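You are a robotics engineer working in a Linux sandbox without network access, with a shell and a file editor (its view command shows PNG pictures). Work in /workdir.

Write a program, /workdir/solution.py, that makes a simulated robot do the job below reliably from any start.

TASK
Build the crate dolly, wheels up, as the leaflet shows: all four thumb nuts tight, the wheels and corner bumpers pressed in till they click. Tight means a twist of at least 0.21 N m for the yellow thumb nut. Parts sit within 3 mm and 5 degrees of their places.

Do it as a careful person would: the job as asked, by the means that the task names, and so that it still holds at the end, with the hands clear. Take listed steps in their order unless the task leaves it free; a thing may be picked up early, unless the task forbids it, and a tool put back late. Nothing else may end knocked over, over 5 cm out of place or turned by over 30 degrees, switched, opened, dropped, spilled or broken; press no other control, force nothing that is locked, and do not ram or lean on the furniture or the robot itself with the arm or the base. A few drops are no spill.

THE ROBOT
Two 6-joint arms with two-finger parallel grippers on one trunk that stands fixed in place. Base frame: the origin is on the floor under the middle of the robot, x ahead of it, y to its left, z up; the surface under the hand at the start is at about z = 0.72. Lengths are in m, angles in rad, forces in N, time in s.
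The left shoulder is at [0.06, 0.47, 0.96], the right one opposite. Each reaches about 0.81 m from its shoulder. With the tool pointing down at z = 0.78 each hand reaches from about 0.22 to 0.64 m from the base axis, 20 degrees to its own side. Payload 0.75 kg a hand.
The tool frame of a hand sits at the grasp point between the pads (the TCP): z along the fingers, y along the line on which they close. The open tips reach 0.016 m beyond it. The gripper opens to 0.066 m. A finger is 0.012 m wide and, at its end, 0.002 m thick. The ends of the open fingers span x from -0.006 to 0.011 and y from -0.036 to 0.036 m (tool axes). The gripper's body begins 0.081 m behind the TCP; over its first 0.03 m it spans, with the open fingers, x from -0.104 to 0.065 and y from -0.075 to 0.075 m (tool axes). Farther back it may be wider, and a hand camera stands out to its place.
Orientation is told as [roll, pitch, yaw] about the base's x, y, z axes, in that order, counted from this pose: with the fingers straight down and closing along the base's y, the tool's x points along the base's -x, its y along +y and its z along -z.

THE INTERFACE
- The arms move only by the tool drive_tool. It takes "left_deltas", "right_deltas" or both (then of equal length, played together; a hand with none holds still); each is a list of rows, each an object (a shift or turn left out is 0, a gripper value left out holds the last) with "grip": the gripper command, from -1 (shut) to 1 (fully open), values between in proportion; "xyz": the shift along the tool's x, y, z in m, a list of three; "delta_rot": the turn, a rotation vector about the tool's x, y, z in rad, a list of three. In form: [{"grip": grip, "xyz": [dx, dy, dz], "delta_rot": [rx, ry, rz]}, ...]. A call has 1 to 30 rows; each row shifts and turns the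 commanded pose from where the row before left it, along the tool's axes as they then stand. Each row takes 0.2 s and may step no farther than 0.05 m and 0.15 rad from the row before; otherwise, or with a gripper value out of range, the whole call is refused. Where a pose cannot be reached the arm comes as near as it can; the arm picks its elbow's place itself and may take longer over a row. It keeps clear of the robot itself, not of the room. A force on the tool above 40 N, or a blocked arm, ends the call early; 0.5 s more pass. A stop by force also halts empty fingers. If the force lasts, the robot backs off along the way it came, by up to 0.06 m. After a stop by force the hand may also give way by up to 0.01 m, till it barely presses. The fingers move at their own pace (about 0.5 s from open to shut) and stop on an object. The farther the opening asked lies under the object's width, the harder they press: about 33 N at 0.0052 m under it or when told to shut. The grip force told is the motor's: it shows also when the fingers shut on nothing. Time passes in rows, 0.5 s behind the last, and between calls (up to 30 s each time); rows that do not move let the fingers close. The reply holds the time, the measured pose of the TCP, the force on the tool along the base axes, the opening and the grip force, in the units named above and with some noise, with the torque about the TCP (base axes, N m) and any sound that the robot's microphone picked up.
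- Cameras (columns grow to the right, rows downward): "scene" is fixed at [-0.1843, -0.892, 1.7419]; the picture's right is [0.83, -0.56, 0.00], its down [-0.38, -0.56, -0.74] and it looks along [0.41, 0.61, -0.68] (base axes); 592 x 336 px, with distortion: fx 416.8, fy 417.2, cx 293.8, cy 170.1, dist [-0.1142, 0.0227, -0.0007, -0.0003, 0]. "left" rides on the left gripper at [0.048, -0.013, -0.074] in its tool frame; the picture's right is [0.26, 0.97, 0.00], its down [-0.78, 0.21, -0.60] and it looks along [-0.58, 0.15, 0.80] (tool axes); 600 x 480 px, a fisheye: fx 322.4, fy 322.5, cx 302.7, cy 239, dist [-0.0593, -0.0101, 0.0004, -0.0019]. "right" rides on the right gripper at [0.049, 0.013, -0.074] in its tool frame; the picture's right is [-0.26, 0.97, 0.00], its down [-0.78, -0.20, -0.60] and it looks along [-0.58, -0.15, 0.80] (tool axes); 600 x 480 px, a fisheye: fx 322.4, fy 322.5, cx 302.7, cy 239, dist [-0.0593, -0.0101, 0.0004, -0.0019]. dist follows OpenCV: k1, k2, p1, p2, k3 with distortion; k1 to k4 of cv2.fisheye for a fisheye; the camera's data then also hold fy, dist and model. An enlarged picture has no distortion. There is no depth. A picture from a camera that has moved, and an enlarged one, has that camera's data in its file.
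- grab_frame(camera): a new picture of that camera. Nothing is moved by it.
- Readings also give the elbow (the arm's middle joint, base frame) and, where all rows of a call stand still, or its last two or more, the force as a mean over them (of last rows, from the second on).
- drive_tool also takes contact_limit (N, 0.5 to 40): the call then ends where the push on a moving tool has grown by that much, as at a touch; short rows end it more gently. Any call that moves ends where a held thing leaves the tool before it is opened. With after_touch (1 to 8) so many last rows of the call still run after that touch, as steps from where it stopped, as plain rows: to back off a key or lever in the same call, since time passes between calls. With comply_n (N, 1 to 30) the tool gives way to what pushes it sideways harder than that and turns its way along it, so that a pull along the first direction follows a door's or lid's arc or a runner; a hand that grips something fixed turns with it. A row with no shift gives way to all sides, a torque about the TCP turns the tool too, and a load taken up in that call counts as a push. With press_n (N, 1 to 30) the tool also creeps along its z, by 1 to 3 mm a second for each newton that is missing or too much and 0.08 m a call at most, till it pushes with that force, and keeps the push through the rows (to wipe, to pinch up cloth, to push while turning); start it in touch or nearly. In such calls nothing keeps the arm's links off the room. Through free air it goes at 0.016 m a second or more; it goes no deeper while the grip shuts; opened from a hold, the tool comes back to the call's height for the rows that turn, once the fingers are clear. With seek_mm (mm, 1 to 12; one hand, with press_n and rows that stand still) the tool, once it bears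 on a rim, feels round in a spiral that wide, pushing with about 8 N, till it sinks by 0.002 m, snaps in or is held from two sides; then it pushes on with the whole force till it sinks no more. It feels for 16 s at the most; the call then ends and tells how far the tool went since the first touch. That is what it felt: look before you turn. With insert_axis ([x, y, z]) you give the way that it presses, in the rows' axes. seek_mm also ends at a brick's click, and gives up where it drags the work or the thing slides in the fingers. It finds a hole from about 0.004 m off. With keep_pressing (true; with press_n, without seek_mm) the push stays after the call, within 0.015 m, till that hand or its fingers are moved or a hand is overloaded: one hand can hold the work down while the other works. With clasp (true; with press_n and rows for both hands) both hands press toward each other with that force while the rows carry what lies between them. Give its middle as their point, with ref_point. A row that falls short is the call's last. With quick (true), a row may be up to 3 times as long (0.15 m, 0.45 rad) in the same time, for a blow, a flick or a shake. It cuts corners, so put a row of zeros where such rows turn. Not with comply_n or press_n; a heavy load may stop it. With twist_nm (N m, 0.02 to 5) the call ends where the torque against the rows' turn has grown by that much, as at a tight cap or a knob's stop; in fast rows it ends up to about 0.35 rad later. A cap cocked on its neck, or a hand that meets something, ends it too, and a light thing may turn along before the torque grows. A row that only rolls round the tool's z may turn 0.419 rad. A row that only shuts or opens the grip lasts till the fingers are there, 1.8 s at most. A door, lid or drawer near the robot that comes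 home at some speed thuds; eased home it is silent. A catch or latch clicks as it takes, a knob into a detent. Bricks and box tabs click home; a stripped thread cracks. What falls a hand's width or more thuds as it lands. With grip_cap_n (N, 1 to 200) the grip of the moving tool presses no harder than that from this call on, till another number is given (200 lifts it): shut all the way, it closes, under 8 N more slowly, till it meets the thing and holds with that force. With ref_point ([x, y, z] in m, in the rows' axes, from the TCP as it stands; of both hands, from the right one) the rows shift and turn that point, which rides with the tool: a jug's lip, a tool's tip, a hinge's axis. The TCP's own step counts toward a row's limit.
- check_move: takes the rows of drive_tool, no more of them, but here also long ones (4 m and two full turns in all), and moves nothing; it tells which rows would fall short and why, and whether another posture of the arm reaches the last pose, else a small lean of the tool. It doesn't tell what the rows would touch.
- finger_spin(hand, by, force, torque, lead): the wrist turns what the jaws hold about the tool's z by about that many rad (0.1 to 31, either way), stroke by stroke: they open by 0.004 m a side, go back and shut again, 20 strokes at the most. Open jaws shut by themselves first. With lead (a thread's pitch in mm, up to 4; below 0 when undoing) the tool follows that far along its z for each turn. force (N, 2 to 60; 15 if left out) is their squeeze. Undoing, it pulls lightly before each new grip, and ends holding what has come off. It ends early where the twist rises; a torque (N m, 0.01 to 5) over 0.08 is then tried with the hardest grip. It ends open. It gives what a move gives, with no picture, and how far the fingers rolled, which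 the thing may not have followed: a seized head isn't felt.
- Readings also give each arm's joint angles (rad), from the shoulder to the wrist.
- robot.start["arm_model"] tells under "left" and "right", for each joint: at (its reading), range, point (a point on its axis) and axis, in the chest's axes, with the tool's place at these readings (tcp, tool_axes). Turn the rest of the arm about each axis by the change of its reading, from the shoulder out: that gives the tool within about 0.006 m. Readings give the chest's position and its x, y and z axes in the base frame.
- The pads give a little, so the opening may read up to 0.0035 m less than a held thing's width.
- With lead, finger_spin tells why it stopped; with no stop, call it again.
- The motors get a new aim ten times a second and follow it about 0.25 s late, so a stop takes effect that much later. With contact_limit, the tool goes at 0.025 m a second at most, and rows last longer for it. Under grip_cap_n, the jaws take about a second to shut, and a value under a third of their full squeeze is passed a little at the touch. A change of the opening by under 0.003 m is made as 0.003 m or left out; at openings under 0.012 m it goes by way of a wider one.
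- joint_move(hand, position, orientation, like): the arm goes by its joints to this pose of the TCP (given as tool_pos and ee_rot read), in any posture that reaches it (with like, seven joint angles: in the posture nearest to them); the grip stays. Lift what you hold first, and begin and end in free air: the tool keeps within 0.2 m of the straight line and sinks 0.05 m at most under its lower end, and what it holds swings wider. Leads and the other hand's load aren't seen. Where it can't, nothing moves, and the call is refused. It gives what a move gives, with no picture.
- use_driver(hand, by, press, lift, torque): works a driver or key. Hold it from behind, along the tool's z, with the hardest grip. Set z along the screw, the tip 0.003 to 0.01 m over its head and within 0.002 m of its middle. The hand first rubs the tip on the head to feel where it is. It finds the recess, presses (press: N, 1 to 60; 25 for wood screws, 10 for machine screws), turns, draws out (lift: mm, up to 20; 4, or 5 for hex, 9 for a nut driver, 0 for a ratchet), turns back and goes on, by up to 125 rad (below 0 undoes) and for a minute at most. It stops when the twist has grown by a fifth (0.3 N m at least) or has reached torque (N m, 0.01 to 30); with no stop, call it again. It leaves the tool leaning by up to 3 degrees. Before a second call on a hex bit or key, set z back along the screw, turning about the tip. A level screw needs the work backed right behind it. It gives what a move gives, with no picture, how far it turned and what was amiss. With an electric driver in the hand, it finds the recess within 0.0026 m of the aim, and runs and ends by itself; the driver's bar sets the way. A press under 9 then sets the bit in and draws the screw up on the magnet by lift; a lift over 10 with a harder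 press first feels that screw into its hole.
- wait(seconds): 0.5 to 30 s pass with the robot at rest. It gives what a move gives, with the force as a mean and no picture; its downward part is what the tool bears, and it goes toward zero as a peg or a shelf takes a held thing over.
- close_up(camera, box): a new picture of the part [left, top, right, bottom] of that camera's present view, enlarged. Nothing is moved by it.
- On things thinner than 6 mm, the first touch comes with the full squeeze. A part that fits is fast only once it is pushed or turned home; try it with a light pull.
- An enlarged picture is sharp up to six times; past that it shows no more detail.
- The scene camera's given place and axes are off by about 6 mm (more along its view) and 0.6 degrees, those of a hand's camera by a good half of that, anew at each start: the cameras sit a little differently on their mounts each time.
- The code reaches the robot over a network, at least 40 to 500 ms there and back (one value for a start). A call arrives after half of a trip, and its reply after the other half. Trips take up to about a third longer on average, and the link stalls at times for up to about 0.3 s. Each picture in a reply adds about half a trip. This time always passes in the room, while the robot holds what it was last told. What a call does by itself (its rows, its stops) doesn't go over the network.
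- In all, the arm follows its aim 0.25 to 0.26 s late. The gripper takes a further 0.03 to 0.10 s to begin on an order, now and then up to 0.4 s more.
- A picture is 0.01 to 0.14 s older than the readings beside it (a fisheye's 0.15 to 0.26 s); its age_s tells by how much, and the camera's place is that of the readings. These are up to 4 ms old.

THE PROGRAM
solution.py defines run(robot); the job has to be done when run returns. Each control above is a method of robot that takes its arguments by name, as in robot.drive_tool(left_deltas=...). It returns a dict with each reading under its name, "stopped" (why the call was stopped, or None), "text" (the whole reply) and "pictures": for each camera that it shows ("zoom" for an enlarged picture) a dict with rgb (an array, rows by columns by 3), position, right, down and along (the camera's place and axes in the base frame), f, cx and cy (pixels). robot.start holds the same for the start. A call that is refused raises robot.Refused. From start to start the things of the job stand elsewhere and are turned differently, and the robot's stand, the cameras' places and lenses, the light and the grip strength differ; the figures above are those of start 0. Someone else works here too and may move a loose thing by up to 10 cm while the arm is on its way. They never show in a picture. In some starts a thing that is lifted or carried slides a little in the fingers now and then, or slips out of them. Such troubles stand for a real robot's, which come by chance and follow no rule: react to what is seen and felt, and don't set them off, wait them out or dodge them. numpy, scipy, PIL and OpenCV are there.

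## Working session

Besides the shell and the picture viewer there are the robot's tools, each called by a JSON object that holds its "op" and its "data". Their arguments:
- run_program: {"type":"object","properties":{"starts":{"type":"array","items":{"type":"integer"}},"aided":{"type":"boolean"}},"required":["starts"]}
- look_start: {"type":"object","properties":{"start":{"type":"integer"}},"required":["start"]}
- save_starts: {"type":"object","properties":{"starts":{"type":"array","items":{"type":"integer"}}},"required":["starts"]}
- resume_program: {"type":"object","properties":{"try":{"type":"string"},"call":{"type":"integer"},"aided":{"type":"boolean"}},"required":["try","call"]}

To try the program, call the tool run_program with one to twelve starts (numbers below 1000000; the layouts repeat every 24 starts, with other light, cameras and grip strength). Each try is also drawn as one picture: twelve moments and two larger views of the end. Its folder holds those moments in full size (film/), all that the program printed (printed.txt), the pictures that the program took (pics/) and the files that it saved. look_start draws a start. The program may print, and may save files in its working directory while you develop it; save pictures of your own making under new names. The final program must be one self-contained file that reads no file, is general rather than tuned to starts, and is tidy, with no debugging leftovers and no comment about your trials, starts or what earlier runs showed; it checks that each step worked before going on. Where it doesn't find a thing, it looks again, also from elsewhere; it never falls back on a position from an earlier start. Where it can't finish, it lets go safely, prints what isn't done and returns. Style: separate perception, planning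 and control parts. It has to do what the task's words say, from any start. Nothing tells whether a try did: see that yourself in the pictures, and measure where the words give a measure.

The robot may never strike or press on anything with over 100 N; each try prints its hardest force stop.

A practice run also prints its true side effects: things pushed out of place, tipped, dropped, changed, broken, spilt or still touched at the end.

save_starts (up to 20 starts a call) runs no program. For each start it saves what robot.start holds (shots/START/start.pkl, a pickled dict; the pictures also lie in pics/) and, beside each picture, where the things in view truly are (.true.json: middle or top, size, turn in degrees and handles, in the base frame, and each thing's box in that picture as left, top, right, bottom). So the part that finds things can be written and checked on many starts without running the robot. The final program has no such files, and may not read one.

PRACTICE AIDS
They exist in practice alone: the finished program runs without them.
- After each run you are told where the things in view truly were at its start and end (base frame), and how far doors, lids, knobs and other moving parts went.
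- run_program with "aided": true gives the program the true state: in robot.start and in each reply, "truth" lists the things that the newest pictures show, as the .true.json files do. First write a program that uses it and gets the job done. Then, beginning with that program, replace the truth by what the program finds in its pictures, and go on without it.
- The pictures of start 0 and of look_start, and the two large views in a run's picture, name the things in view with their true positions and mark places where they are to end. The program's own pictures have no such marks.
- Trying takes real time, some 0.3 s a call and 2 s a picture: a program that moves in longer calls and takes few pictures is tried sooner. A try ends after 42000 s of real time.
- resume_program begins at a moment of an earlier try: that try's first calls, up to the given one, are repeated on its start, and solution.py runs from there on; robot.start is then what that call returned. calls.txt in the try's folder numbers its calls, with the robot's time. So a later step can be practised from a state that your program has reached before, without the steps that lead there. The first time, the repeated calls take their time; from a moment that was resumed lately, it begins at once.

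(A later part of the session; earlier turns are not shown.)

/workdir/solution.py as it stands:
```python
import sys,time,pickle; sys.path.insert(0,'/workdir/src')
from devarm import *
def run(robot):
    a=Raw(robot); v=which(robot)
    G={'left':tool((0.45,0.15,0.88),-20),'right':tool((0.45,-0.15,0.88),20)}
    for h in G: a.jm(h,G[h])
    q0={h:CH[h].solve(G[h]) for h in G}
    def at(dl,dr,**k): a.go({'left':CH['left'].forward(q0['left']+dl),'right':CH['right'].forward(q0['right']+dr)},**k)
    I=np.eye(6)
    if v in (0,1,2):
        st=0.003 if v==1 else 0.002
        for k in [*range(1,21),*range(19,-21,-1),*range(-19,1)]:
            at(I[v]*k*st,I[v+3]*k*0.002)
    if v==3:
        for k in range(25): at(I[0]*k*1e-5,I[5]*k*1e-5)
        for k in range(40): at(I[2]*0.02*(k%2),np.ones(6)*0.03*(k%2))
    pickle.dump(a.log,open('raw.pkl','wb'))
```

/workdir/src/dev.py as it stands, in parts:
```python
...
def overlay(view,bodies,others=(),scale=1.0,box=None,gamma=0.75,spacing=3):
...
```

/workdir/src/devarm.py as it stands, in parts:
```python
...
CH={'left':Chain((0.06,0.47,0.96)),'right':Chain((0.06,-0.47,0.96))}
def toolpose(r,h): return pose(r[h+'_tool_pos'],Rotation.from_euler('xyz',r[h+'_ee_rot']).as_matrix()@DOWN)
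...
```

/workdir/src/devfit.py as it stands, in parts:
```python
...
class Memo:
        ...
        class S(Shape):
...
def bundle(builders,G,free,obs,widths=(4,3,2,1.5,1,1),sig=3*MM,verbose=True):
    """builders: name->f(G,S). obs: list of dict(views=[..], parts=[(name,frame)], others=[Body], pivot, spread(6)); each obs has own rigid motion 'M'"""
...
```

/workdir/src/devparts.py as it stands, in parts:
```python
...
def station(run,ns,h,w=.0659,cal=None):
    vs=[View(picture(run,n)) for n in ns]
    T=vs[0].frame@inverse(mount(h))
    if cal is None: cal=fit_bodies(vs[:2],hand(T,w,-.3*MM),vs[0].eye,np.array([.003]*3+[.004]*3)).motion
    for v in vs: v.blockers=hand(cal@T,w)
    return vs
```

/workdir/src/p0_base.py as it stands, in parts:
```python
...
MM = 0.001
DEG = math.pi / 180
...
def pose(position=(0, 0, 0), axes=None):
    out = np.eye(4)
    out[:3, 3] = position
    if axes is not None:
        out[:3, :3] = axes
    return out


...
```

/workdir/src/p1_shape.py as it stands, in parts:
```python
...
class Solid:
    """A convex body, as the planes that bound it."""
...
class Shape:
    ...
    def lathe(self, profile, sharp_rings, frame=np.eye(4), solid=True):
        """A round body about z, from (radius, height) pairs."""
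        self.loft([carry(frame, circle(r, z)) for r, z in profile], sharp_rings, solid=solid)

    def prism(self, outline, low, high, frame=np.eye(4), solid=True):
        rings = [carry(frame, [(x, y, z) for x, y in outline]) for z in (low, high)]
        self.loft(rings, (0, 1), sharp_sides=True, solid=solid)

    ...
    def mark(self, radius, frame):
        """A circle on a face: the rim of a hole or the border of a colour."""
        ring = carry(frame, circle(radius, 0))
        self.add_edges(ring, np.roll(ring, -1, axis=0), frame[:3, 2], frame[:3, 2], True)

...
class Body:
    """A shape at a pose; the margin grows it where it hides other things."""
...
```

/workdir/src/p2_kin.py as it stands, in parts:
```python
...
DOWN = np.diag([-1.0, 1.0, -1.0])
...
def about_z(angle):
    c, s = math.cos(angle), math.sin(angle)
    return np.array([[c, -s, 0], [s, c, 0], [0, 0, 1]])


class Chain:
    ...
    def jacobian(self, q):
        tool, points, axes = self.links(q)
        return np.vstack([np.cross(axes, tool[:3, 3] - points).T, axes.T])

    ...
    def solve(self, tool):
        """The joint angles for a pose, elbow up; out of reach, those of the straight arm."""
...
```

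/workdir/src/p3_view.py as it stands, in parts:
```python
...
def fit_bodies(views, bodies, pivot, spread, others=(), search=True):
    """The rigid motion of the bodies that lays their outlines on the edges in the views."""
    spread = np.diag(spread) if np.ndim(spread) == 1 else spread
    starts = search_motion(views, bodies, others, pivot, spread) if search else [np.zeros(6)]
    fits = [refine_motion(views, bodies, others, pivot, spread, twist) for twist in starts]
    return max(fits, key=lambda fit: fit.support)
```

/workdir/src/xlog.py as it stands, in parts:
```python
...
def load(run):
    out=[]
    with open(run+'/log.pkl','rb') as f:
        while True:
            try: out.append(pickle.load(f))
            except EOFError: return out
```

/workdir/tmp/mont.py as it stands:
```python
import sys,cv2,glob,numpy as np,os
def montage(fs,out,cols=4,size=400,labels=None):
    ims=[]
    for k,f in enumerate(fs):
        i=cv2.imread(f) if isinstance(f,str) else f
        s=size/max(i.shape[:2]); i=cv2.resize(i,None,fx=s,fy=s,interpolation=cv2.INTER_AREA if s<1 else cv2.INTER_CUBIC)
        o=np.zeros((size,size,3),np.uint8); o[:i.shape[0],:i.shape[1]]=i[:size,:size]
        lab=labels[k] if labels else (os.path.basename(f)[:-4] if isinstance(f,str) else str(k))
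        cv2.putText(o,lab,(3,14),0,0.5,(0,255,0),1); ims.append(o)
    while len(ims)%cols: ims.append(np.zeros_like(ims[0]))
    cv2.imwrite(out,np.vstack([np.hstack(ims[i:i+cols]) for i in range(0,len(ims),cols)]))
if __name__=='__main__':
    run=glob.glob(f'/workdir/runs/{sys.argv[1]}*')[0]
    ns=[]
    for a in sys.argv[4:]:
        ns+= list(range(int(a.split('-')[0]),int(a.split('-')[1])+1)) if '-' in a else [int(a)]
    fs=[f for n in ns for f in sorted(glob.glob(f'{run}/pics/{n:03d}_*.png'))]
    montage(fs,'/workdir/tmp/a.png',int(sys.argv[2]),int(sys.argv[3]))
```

View /workdir/tmp/a.png

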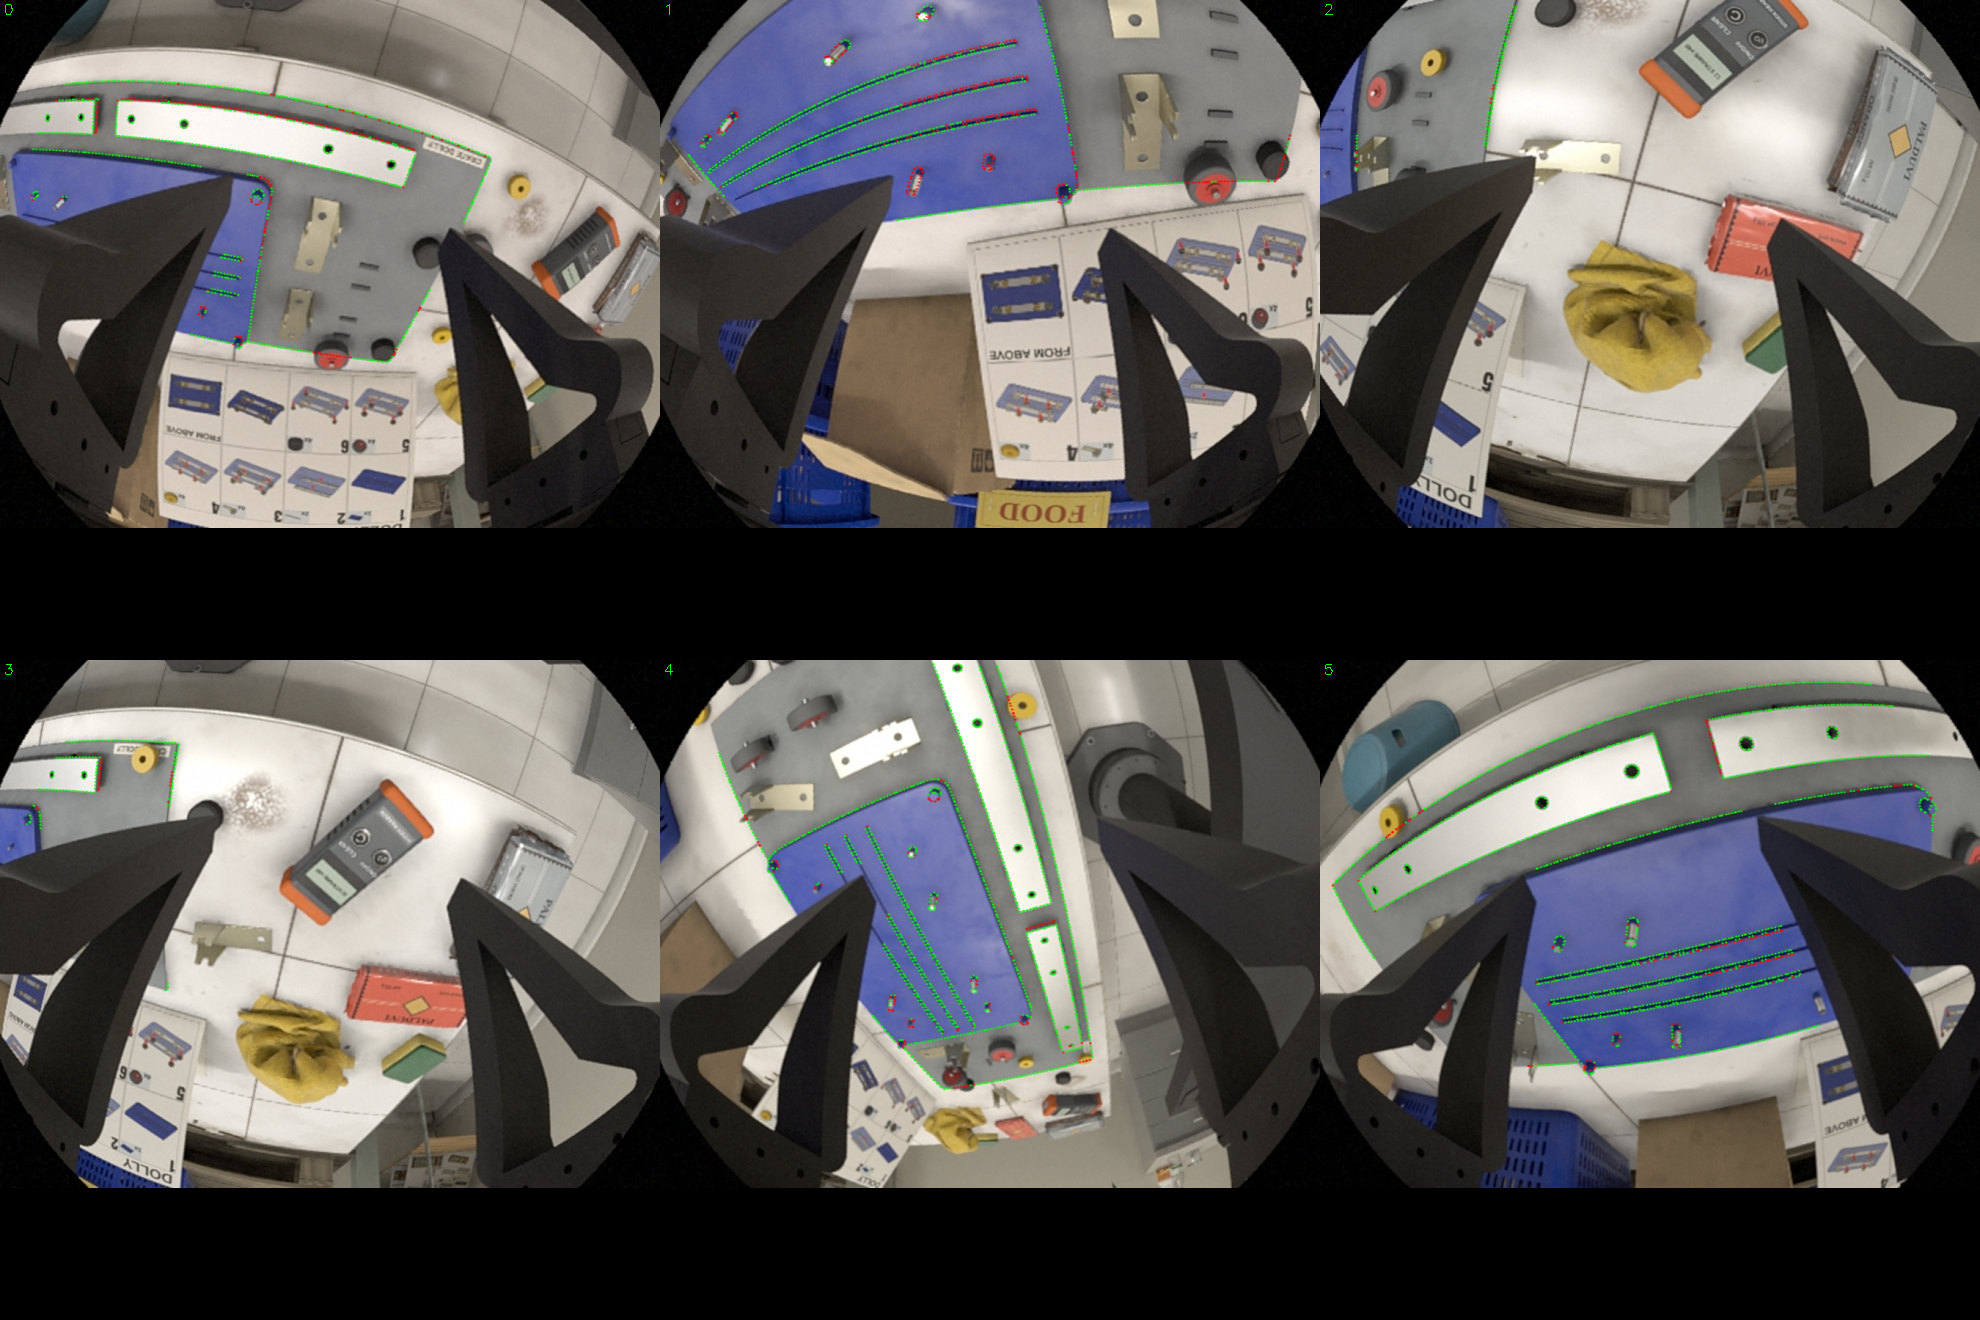

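```bash
cd /workdir; python3 tmp/mont.py 006 3 600 48 54 53 82 88 105; grep -n "both\|station\|go(\|look" runs/006_start0/solution.py | head -40
```

```text
6:    def go(h,p,o):
10:    def look(h,boxes):
13:    go('right',[0.35,-0.45,0.95],[0,0,0])
15:    go('left',[0.45,0.0,0.95],[0,0.5,0]); look('left',[[0,0,600,480],W,[200,150,400,350]])
16:    go('left',[0.45,0.07,0.85],[0,0,0]); look('left',[W,M])
17:    go('left',[0.43,0.10,0.80],[0,0,-1.57]); look('left',[W,M])
18:    go('left',[0.54,0.10,0.80],[0,0,-1.57]); look('left',[W,M])
19:    go('left',[0.43,0.02,0.80],[0,0,1.57]); look('left',[W,M])
20:    go('left',[0.37,0.06,0.79],[0,-0.5,0]); look('left',[W,M])
21:    go('left',[0.36,0.15,0.78],[0,-0.5,0]); look('left',[W,M])
22:    go('left',[0.40,0.20,0.85],[0,0,0])
23:    go('left',[0.41,0.27,0.79],[0,-0.5,-1.57]); look('left',[W,M])
24:    go('left',[0.42,0.228,0.80],[0,0,0]); look('left',[W,M])
25:    go('left',[0.307,0.142,0.80],[0,0,-1.57]); look('left',[W,M])
26:    go('left',[0.35,0.25,0.95],[0,0,0]); look('left',[[150,130,450,430]])
28:        robot.drive_tool(left_deltas=[{"grip":g}]); look('left',[[180,120,420,360]])
29:    go('right',[0.457,-0.358,0.81],[0,0,0]); look('right',[W,M])
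30:    go('right',[0.457,-0.40,0.80],[-0.0,-0.5,1.57]); look('right',[W,M])
31:    go('right',[0.57,-0.353,0.80],[0,0,0]); look('right',[W,M])
32:    go('right',[0.377,-0.355,0.79],[0,0,0]); look('right',[W,M])
33:    go('right',[0.395,-0.44,0.78],[0,0,0]); look('right',[W,M])
```

View /workdir/tmp/a.png

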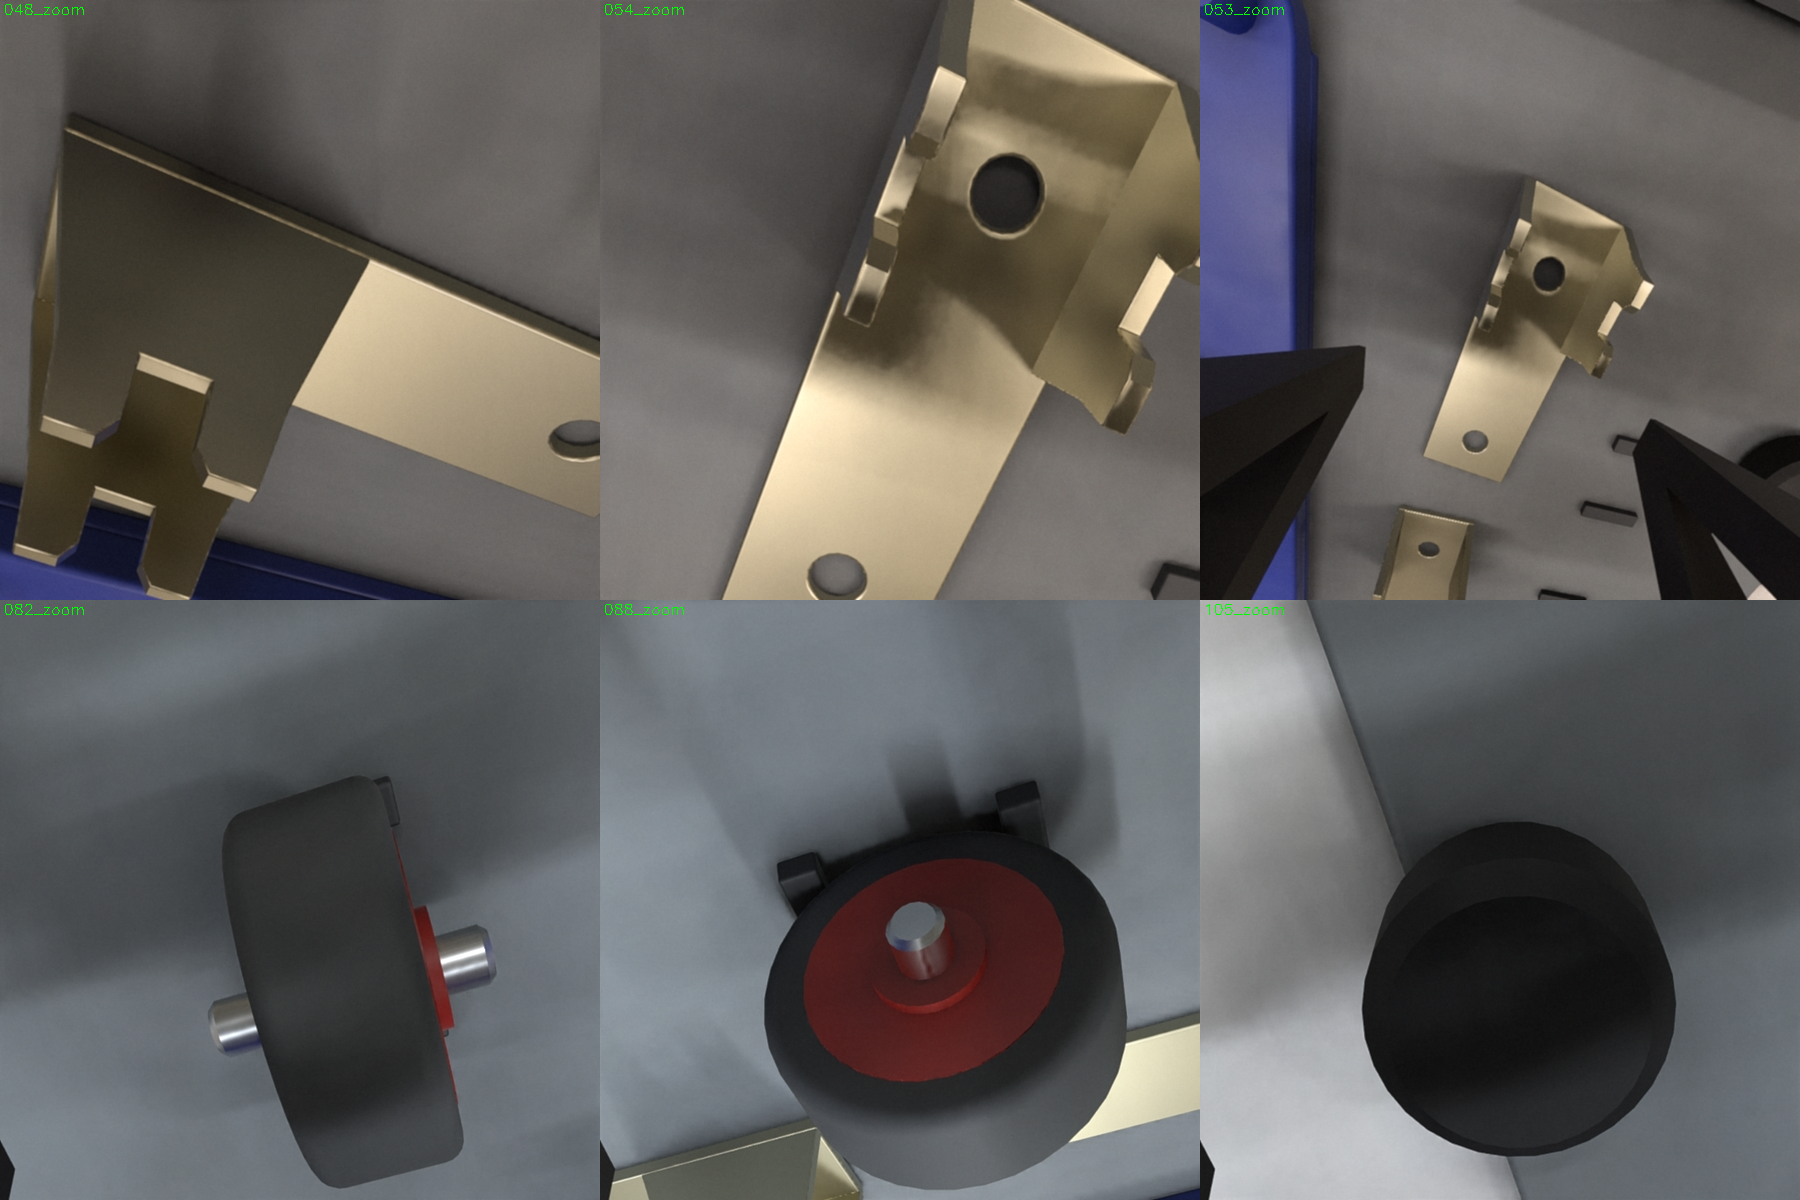

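```bash
cd /workdir; ls runs/006_start0/pics/*.png | xargs -n1 basename | tr '\n' ' '; cat runs/006_start0/solution.py
```

```text
000_left.png 000_right.png 000_scene.png 004_left.png 005_zoom.png 006_zoom.png 007_zoom.png 011_left.png 012_zoom.png 013_zoom.png 016_left.png 017_zoom.png 018_zoom.png 020_left.png 021_zoom.png 023_zoom.png 026_left.png 027_zoom.png 029_zoom.png 032_left.png 033_zoom.png 034_zoom.png 038_left.png 039_zoom.png 040_zoom.png 046_left.png 047_zoom.png 048_zoom.png 052_left.png 053_zoom.png 054_zoom.png 057_left.png 058_zoom.png 059_zoom.png 063_left.png 064_zoom.png 066_left.png 067_zoom.png 069_left.png 070_zoom.png 073_left.png 074_zoom.png 076_left.png 077_zoom.png 080_right.png 081_zoom.png 082_zoom.png 086_right.png 087_zoom.png 088_zoom.png 092_right.png 093_zoom.png 094_zoom.png 097_right.png 099_zoom.png 100_zoom.png 103_right.png 104_zoom.png 105_zoom.png import sys; sys.path.insert(0,'/workdir/src')
import numpy as np
from xlog import Logged
def run(robot):
    robot=Logged(robot)
    def go(h,p,o):
        try: robot.joint_move(hand=h,position=p,orientation=o)
        except robot.Refused as e: print('refused',h,p,o,e); return False
        robot.wait(seconds=0.5); return True
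    def look(h,boxes):
        robot.grab_frame(camera=h)
        for b in boxes: robot.close_up(camera=h,box=b)
    go('right',[0.35,-0.45,0.95],[0,0,0])
    W=[150,10,450,310]; M=[220,60,380,220]
    go('left',[0.45,0.0,0.95],[0,0.5,0]); look('left',[[0,0,600,480],W,[200,150,400,350]])
    go('left',[0.45,0.07,0.85],[0,0,0]); look('left',[W,M])
    go('left',[0.43,0.10,0.80],[0,0,-1.57]); look('left',[W,M])
    go('left',[0.54,0.10,0.80],[0,0,-1.57]); look('left',[W,M])
    go('left',[0.43,0.02,0.80],[0,0,1.57]); look('left',[W,M])
    go('left',[0.37,0.06,0.79],[0,-0.5,0]); look('left',[W,M])
    go('left',[0.36,0.15,0.78],[0,-0.5,0]); look('left',[W,M])
    go('left',[0.40,0.20,0.85],[0,0,0])
    go('left',[0.41,0.27,0.79],[0,-0.5,-1.57]); look('left',[W,M])
    go('left',[0.42,0.228,0.80],[0,0,0]); look('left',[W,M])
    go('left',[0.307,0.142,0.80],[0,0,-1.57]); look('left',[W,M])
    go('left',[0.35,0.25,0.95],[0,0,0]); look('left',[[150,130,450,430]])
    for g in (0.3,0,-0.3,-1):
        robot.drive_tool(left_deltas=[{"grip":g}]); look('left',[[180,120,420,360]])
    go('right',[0.457,-0.358,0.81],[0,0,0]); look('right',[W,M])
    go('right',[0.457,-0.40,0.80],[-0.0,-0.5,1.57]); look('right',[W,M])
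    go('right',[0.57,-0.353,0.80],[0,0,0]); look('right',[W,M])
    go('right',[0.377,-0.355,0.79],[0,0,0]); look('right',[W,M])
    go('right',[0.395,-0.44,0.78],[0,0,0]); look('right',[W,M])
```

```bash
cd /workdir; cat >> src/devparts.py <<'E'
def upright_x(x): return pose((x,0,0),np.array([[0,0,1.],[1,0,0],[0,1,0]]))
def fork(g,S=Shape):
    s=S(); w,t=g['fw'],g['ft']
    s.box((-w,-g['ftail'],0),(w,g['fhead'],t))
    for y in (0,-g['fpitch']): s.mark(g['fhole'],pose((0,y,t)))
    half=[(g['fb'],t),(g['fa'],g['fh']),(g['fl'],g['fh']),(g['fs'],g['flz']),(g['fs'],g['fsz'])]
    out=half+[(-y,z) for y,z in half[::-1]]
    for x in (-w,w-g['fc']):
        s.prism(out,0,g['fc'],upright_x(x),solid=False)
        for part in ([half[0],half[1],half[2],(g['fs'],g['fsz'])],[half[0],half[4],(-half[4][0],half[4][1]),(-half[0][0],t)]):
            for sg in (1,-1):
                s.solids.append(Solid([(xx,sg*y,z) for y,z in part for xx in (x,x+g['fc'])]))
    return s
def wheel(g,S=Shape):
    s=S(); R,h,c=g['wr'],g['wh'],g['wc']
    q=[(R-c,h),(R-c*.5,h-c*.134),(R-c*.134,h-c*.5),(R,h-c)]
    s.lathe([(r,-z) for r,z in q]+q[::-1],())
    s.lathe([(g['wb'],-g['wbh']),(g['wb'],g['wbh'])],(0,1))
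    a,l,k=g['wa'],g['wl'],g['wk']
    s.lathe([(a-k,-l),(a,k-l),(a,l-k),(a-k,l)],(0,3))
    s.mark(g['wred'],pose((0,0,h))); s.mark(g['wred'],pose((0,0,-h),DOWN))
    return s
def nut(g,S=Shape):
    s=S(); R,h,c=g['nr'],g['nh'],g['nc']
    s.lathe([(R,0),(R,h-c),(R-c,h)],(0,2)); s.mark(g['nhole'],pose((0,0,h))); return s
def bumper(g,S=Shape):
    s=S(); R,h,c,d=g['ur'],g['uh'],g['uc'],g['ud']
    s.lathe([(R,0),(R,h-d),(R-c,h)],(0,2)); return s
P={k:v*MM for k,v in dict(fw=16.5,ft=3,ftail=76,fhead=21,fpitch=63,fhole=4.3,fb=21,fa=13.5,fh=42,fl=7,fs=4.5,flz=38,fsz=28,fc=2.5,wr=25,wh=10,wc=3,wb=8,wbh=12,wa=3.5,wl=19,wk=1,wred=18,nr=15,nh=16,nc=1,nhole=4.3,ur=18,uh=21,uc=3,ud=3).items()}
E
cat > tmp/p1.py <<'E'
import sys,pickle,time; sys.path.insert(0,'/workdir/src')
from devparts import *
from p2_kin import about_z
cv2.setNumThreads(1)
B=dict(fork=fork,wheel=wheel,nut=nut,bumper=bumper)
sh={k:b(P) for k,b in B.items()}
ROLL=np.array([[1,0,0],[0,0,-1.],[0,1,0]])
def forkat(x,y,yaw): return pose((x,y,.726),about_z((yaw+90)*DEG+math.pi))@pose((0,.0275,0))
items=[('fork',[46,47,48],'left',forkat(.42,.239,-97)),('fork',[52,53,54],'left',forkat(.42,.239,-97)),('fork',[63,64],'left',forkat(.42,.239,-97)),
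('wheel',[80,81,82],'right',pose((.457,-.358,.751),ROLL)),('wheel',[86,87,88],'right',pose((.457,-.358,.751),ROLL)),('wheel',[92,93,94],'right',pose((.57,-.353,.745))),
('nut',[97,99,100],'right',pose((.377,-.355,.726))),('bumper',[103,104,105],'right',pose((.395,-.44,.726)))]
obs=[];ims=[]
for nm,ns,h,F in items:
    vs=station('006',ns,h)
    best=None
    for FF in ([F,F@pose((0,-.055,0),about_z(math.pi))] if nm=='fork' else [F]):
      for flip in ([0,1] if nm=='fork' else [0]):
        F2=FF if not flip else pose(FF[:3,3],FF[:3,:3])
        f=fit_bodies(vs[:2],[Body(sh[nm],F2)],F2[:3,3],np.array([.008,.008,.003,.025,.025,.05]))
        if best is None or f.support>best[0]: best=(f.support,f.motion@F2)
    F=best[1]; print(nm,ns,best[0],F[:3,3])
    obs.append(dict(views=vs,parts=[(nm,F)],pivot=F[:3,3].copy(),spread=[.005]*3+[.03]*3))
    ims.append(overlay(vs[1],[Body(sh[nm],F)]))
montage(ims,'/workdir/tmp/a.png',4,480)
pickle.dump([(i[:3],o['parts'][0][1]) for i,o in zip(items,obs)],open('/workdir/tmp/p1.pkl','wb'))
E
export OPENBLAS_NUM_THREADS=1; time python3 tmp/p1.py
```

```text
fork [46, 47, 48] 0.17896671455459864 [0.38429667 0.19781616 0.73417928]
fork [52, 53, 54] 0.10099299231492599 [0.43234581 0.29361303 0.72655059]
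fork [63, 64] 0.13569868224902806 [0.45971789 0.2315929  0.72641458]
wheel [80, 81, 82] 0.7034969781015085 [ 0.45153821 -0.355513    0.75151823]
wheel [86, 87, 88] 0.5701961534882518 [ 0.45141539 -0.36313226  0.7462679 ]
wheel [92, 93, 94] 0.6432263136063037 [ 0.57579374 -0.35054804  0.74551916]
nut [97, 99, 100] 0.4275982746727036 [ 0.37313923 -0.35210034  0.72394559]
bumper [103, 104, 105] 0.6210519279014476 [ 0.39013768 -0.43852393  0.72540446]
real	0m4.807s
user	0m4.107s
sys	0m0.659s
```

View /workdir/tmp/a.png

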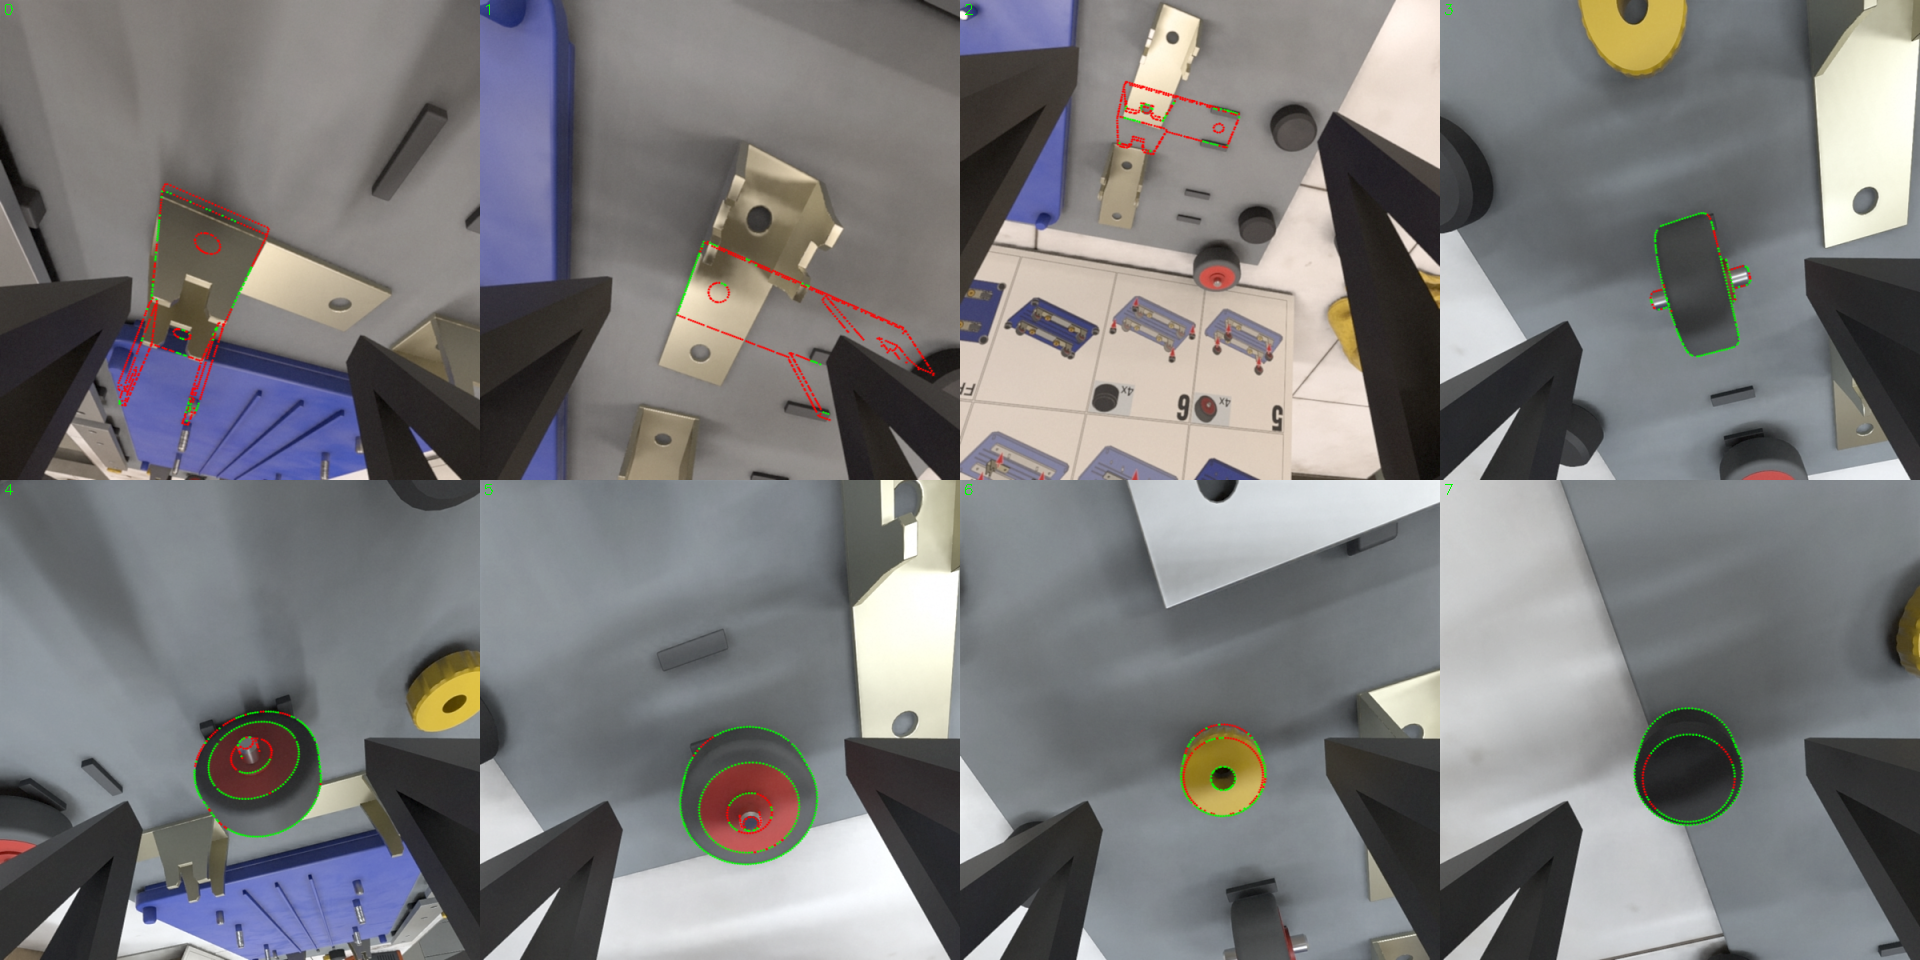

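```bash
cd /workdir; sed -i 's/about_z((yaw+90)\*DEG+math.pi)/about_z(yaw*DEG+math.pi)/' tmp/p1.py; cat >> tmp/p1.py <<'E'
fo=[o for o in obs if o['parts'][0][0]=='fork']
P=bundle(dict(fork=fork),P,['fw','ft','ftail','fhead','fhole','fb','fa','fh','fl','fs','flz','fsz','fc'],fo,widths=(8,6,4,3,2,1.5,1),sig=2*MM)
P=bundle(dict(wheel=wheel),P,['wh','wc','wb','wbh','wa','wl','wk','wred'],[o for o in obs if o['parts'][0][0]=='wheel'],widths=(6,4,3,2,1.5,1),sig=2*MM)
P=bundle(dict(nut=nut),P,['nr','nc','nhole'],[o for o in obs if o['parts'][0][0]=='nut'],widths=(6,4,3,2,1.5,1),sig=1*MM)
P=bundle(dict(bumper=bumper),P,['uc','ud'],[o for o in obs if o['parts'][0][0]=='bumper'],widths=(6,4,3,2,1.5,1),sig=1*MM)
montage([overlay(o['views'][-1],o['bodies']) for o in obs],'/workdir/tmp/a.png',4,480)
pickle.dump(P,open('/workdir/tmp/P.pkl','wb'))
E
export OPENBLAS_NUM_THREADS=1; time python3 tmp/p1.py
```

```text
fork [46, 47, 48] 0.4342232411466555 [0.38786867 0.24289923 0.72157319]
fork [52, 53, 54] 0.40258102646017396 [0.39353684 0.23909944 0.72219338]
fork [63, 64] 0.5256220075744449 [0.39948044 0.24000508 0.72415898]
wheel [80, 81, 82] 0.7034969781015085 [ 0.45153821 -0.355513    0.75151823]
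wheel [86, 87, 88] 0.5701961534882518 [ 0.45141539 -0.36313226  0.7462679 ]
wheel [92, 93, 94] 0.6432263136063037 [ 0.57579374 -0.35054804  0.74551916]
nut [97, 99, 100] 0.4275982746727036 [ 0.37313923 -0.35210034  0.72394559]
bumper [103, 104, 105] 0.6210519279014476 [ 0.39013768 -0.43852393  0.72540446]
fw=16.24(0.02) ft=2.94(0.03) ftail=76.74(0.07) fhead=19.55(0.03) fhole=4.79(0.02) fb=19.54(0.04) fa=11.46(0.03) fh=42.54(0.07) fl=6.22(0.02) fs=4.24(0.01) flz=39.66(0.10) fsz=30.58(0.06) fc=2.72(0.02)
support 0.43 0.44 0.47 rms 0.44088229736080087
wh=10.14(0.02) wc=3.20(0.05) wb=8.01(0.02) wbh=12.20(0.02) wa=3.87(0.02) wl=18.99(0.03) wk=0.90(0.02) wred=18.08(0.02)
support 0.60 0.54 0.57 rms 0.3355446769319977
nr=15.68(0.38) nc=0.60(0.04) nhole=4.64(0.11)
support 0.40 rms 0.4386151263081573
uc=3.12(0.03) ud=3.59(0.11)
support 0.54 rms 0.33501175640120684
real	0m5.615s
user	0m4.969s
sys	0m0.644s
```

View /workdir/tmp/a.png

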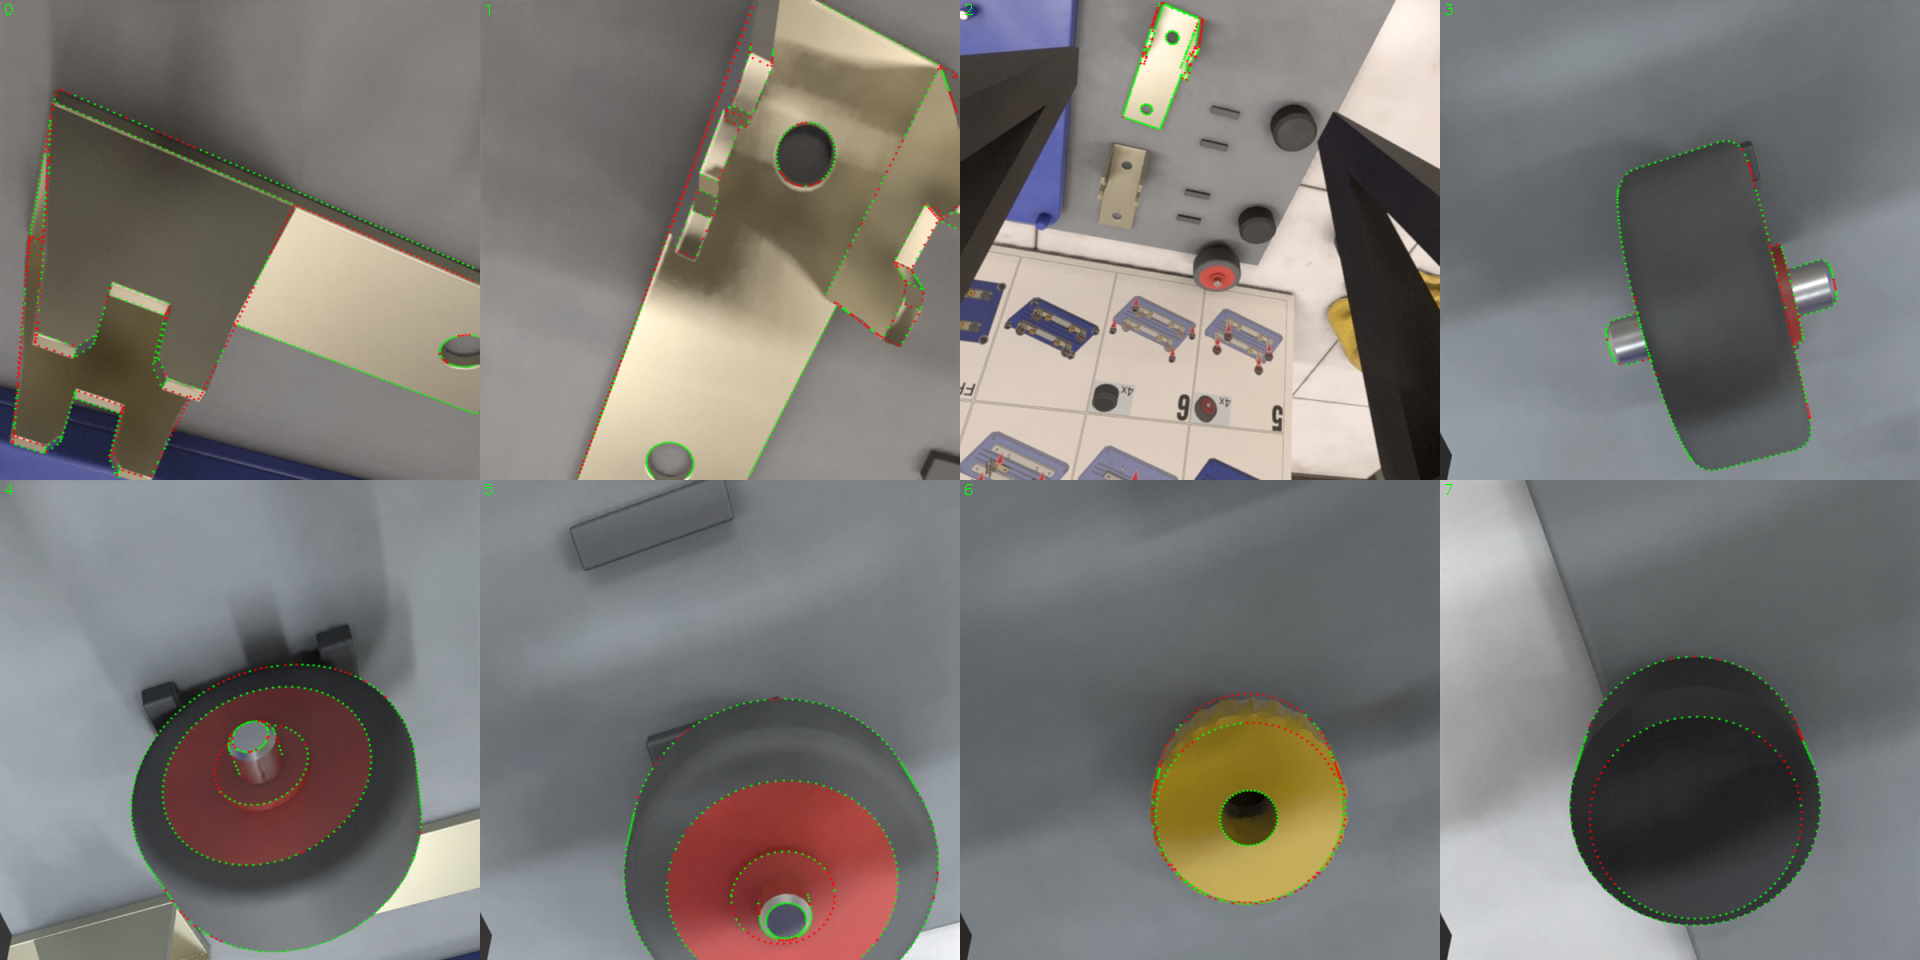

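```bash
cd /workdir
cat > tmp/f4.py <<'E'
import sys,pickle; sys.path.insert(0,'/workdir/src')
from devarm import *
np.set_printoptions(precision=2,suppress=True,linewidth=200)
for seg in ((18,44),(44,70),(70,96)):
  E=[];W=[];T=[]
  for st in (0,5,10,22):
    L=pickle.load(open(f'/workdir/runs/009_start{st}/raw.pkl','rb'))
    h='right'; c=CH[h]
    for cmd,r in L[seg[0]:seg[1]]:
        q=c.solve(toolpose(r,h)); E.append(np.r_[c.solve(cmd[h])-q,1e-3]); w=np.r_[r[h+'_contact_force'],r[h+'_torque']]; W.append(w); T.append(c.jacobian(q).T@w)
  E=np.array(E);T=np.array(T); A=np.linalg.lstsq(E,T,rcond=None)[0]; print(A.T.round(0)); print('res',(E@A-T).std(0),'sd',T.std(0)); print(np.corrcoef(T.T)[2])
E
python3 tmp/f4.py
```

```text
[[  -21.    -3.    -0.     1.    -5.    -7.   -58.]
 [   16.   -51.  -126.    -7.   -71.     3. -1571.]
 [   34.    76.  -213.   -20.  -187.     2.   183.]
 [  -12.    -0.    -2.   -16.    -3.    -6.   -15.]
 [   13.    85.  -116.   -11.  -128.    -1.   888.]
 [    0.     1.     1.    -5.     1.    -4.    26.]]
res [0.24 0.52 1.17 0.1  0.67 0.02] sd [0.25 0.92 2.19 0.11 1.58 0.03]
[-0.04  0.54  1.    0.28  0.97  0.12]
[[  -41.    -0.     3.   -12.    -5.    16.   -60.]
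 [    7.   -55.   -87.   -14.   -29.     0. -1164.]
 [    7.    81.  -209.   -61.  -114.    -3.  -334.]
 [  -18.    -1.    -3.   -15.     0.    -1.   -50.]
 [    0.    79.   -99.   -20.   -79.     2.   454.]
 [    1.     0.    -1.    -5.     3.    -5.     8.]]
res [0.16 0.25 0.62 0.09 0.29 0.04] sd [0.19 0.64 1.56 0.11 0.94 0.04]
[0.11 0.46 1.   0.29 0.94 0.12]
[[  -20.    16.   -31.    13.   -26.   -13.   237.]
 [   35.   -57.  -149.    21.   -97.   -41. -1871.]
 [   29.    61.  -245.    56.  -222.   -88.   236.]
 [   -7.     3.    19.   -13.    17.    -1.   160.]
 [    0.    75.  -141.    37.  -152.   -52.   985.]
 [    3.     0.     2.    -6.     2.    -3.    27.]]
res [0.29 0.6  1.2  0.11 0.69 0.03] sd [0.4  1.25 1.94 0.17 1.33 0.04]
[ 0.69  0.58  1.   -0.63  0.94 -0.09]
```

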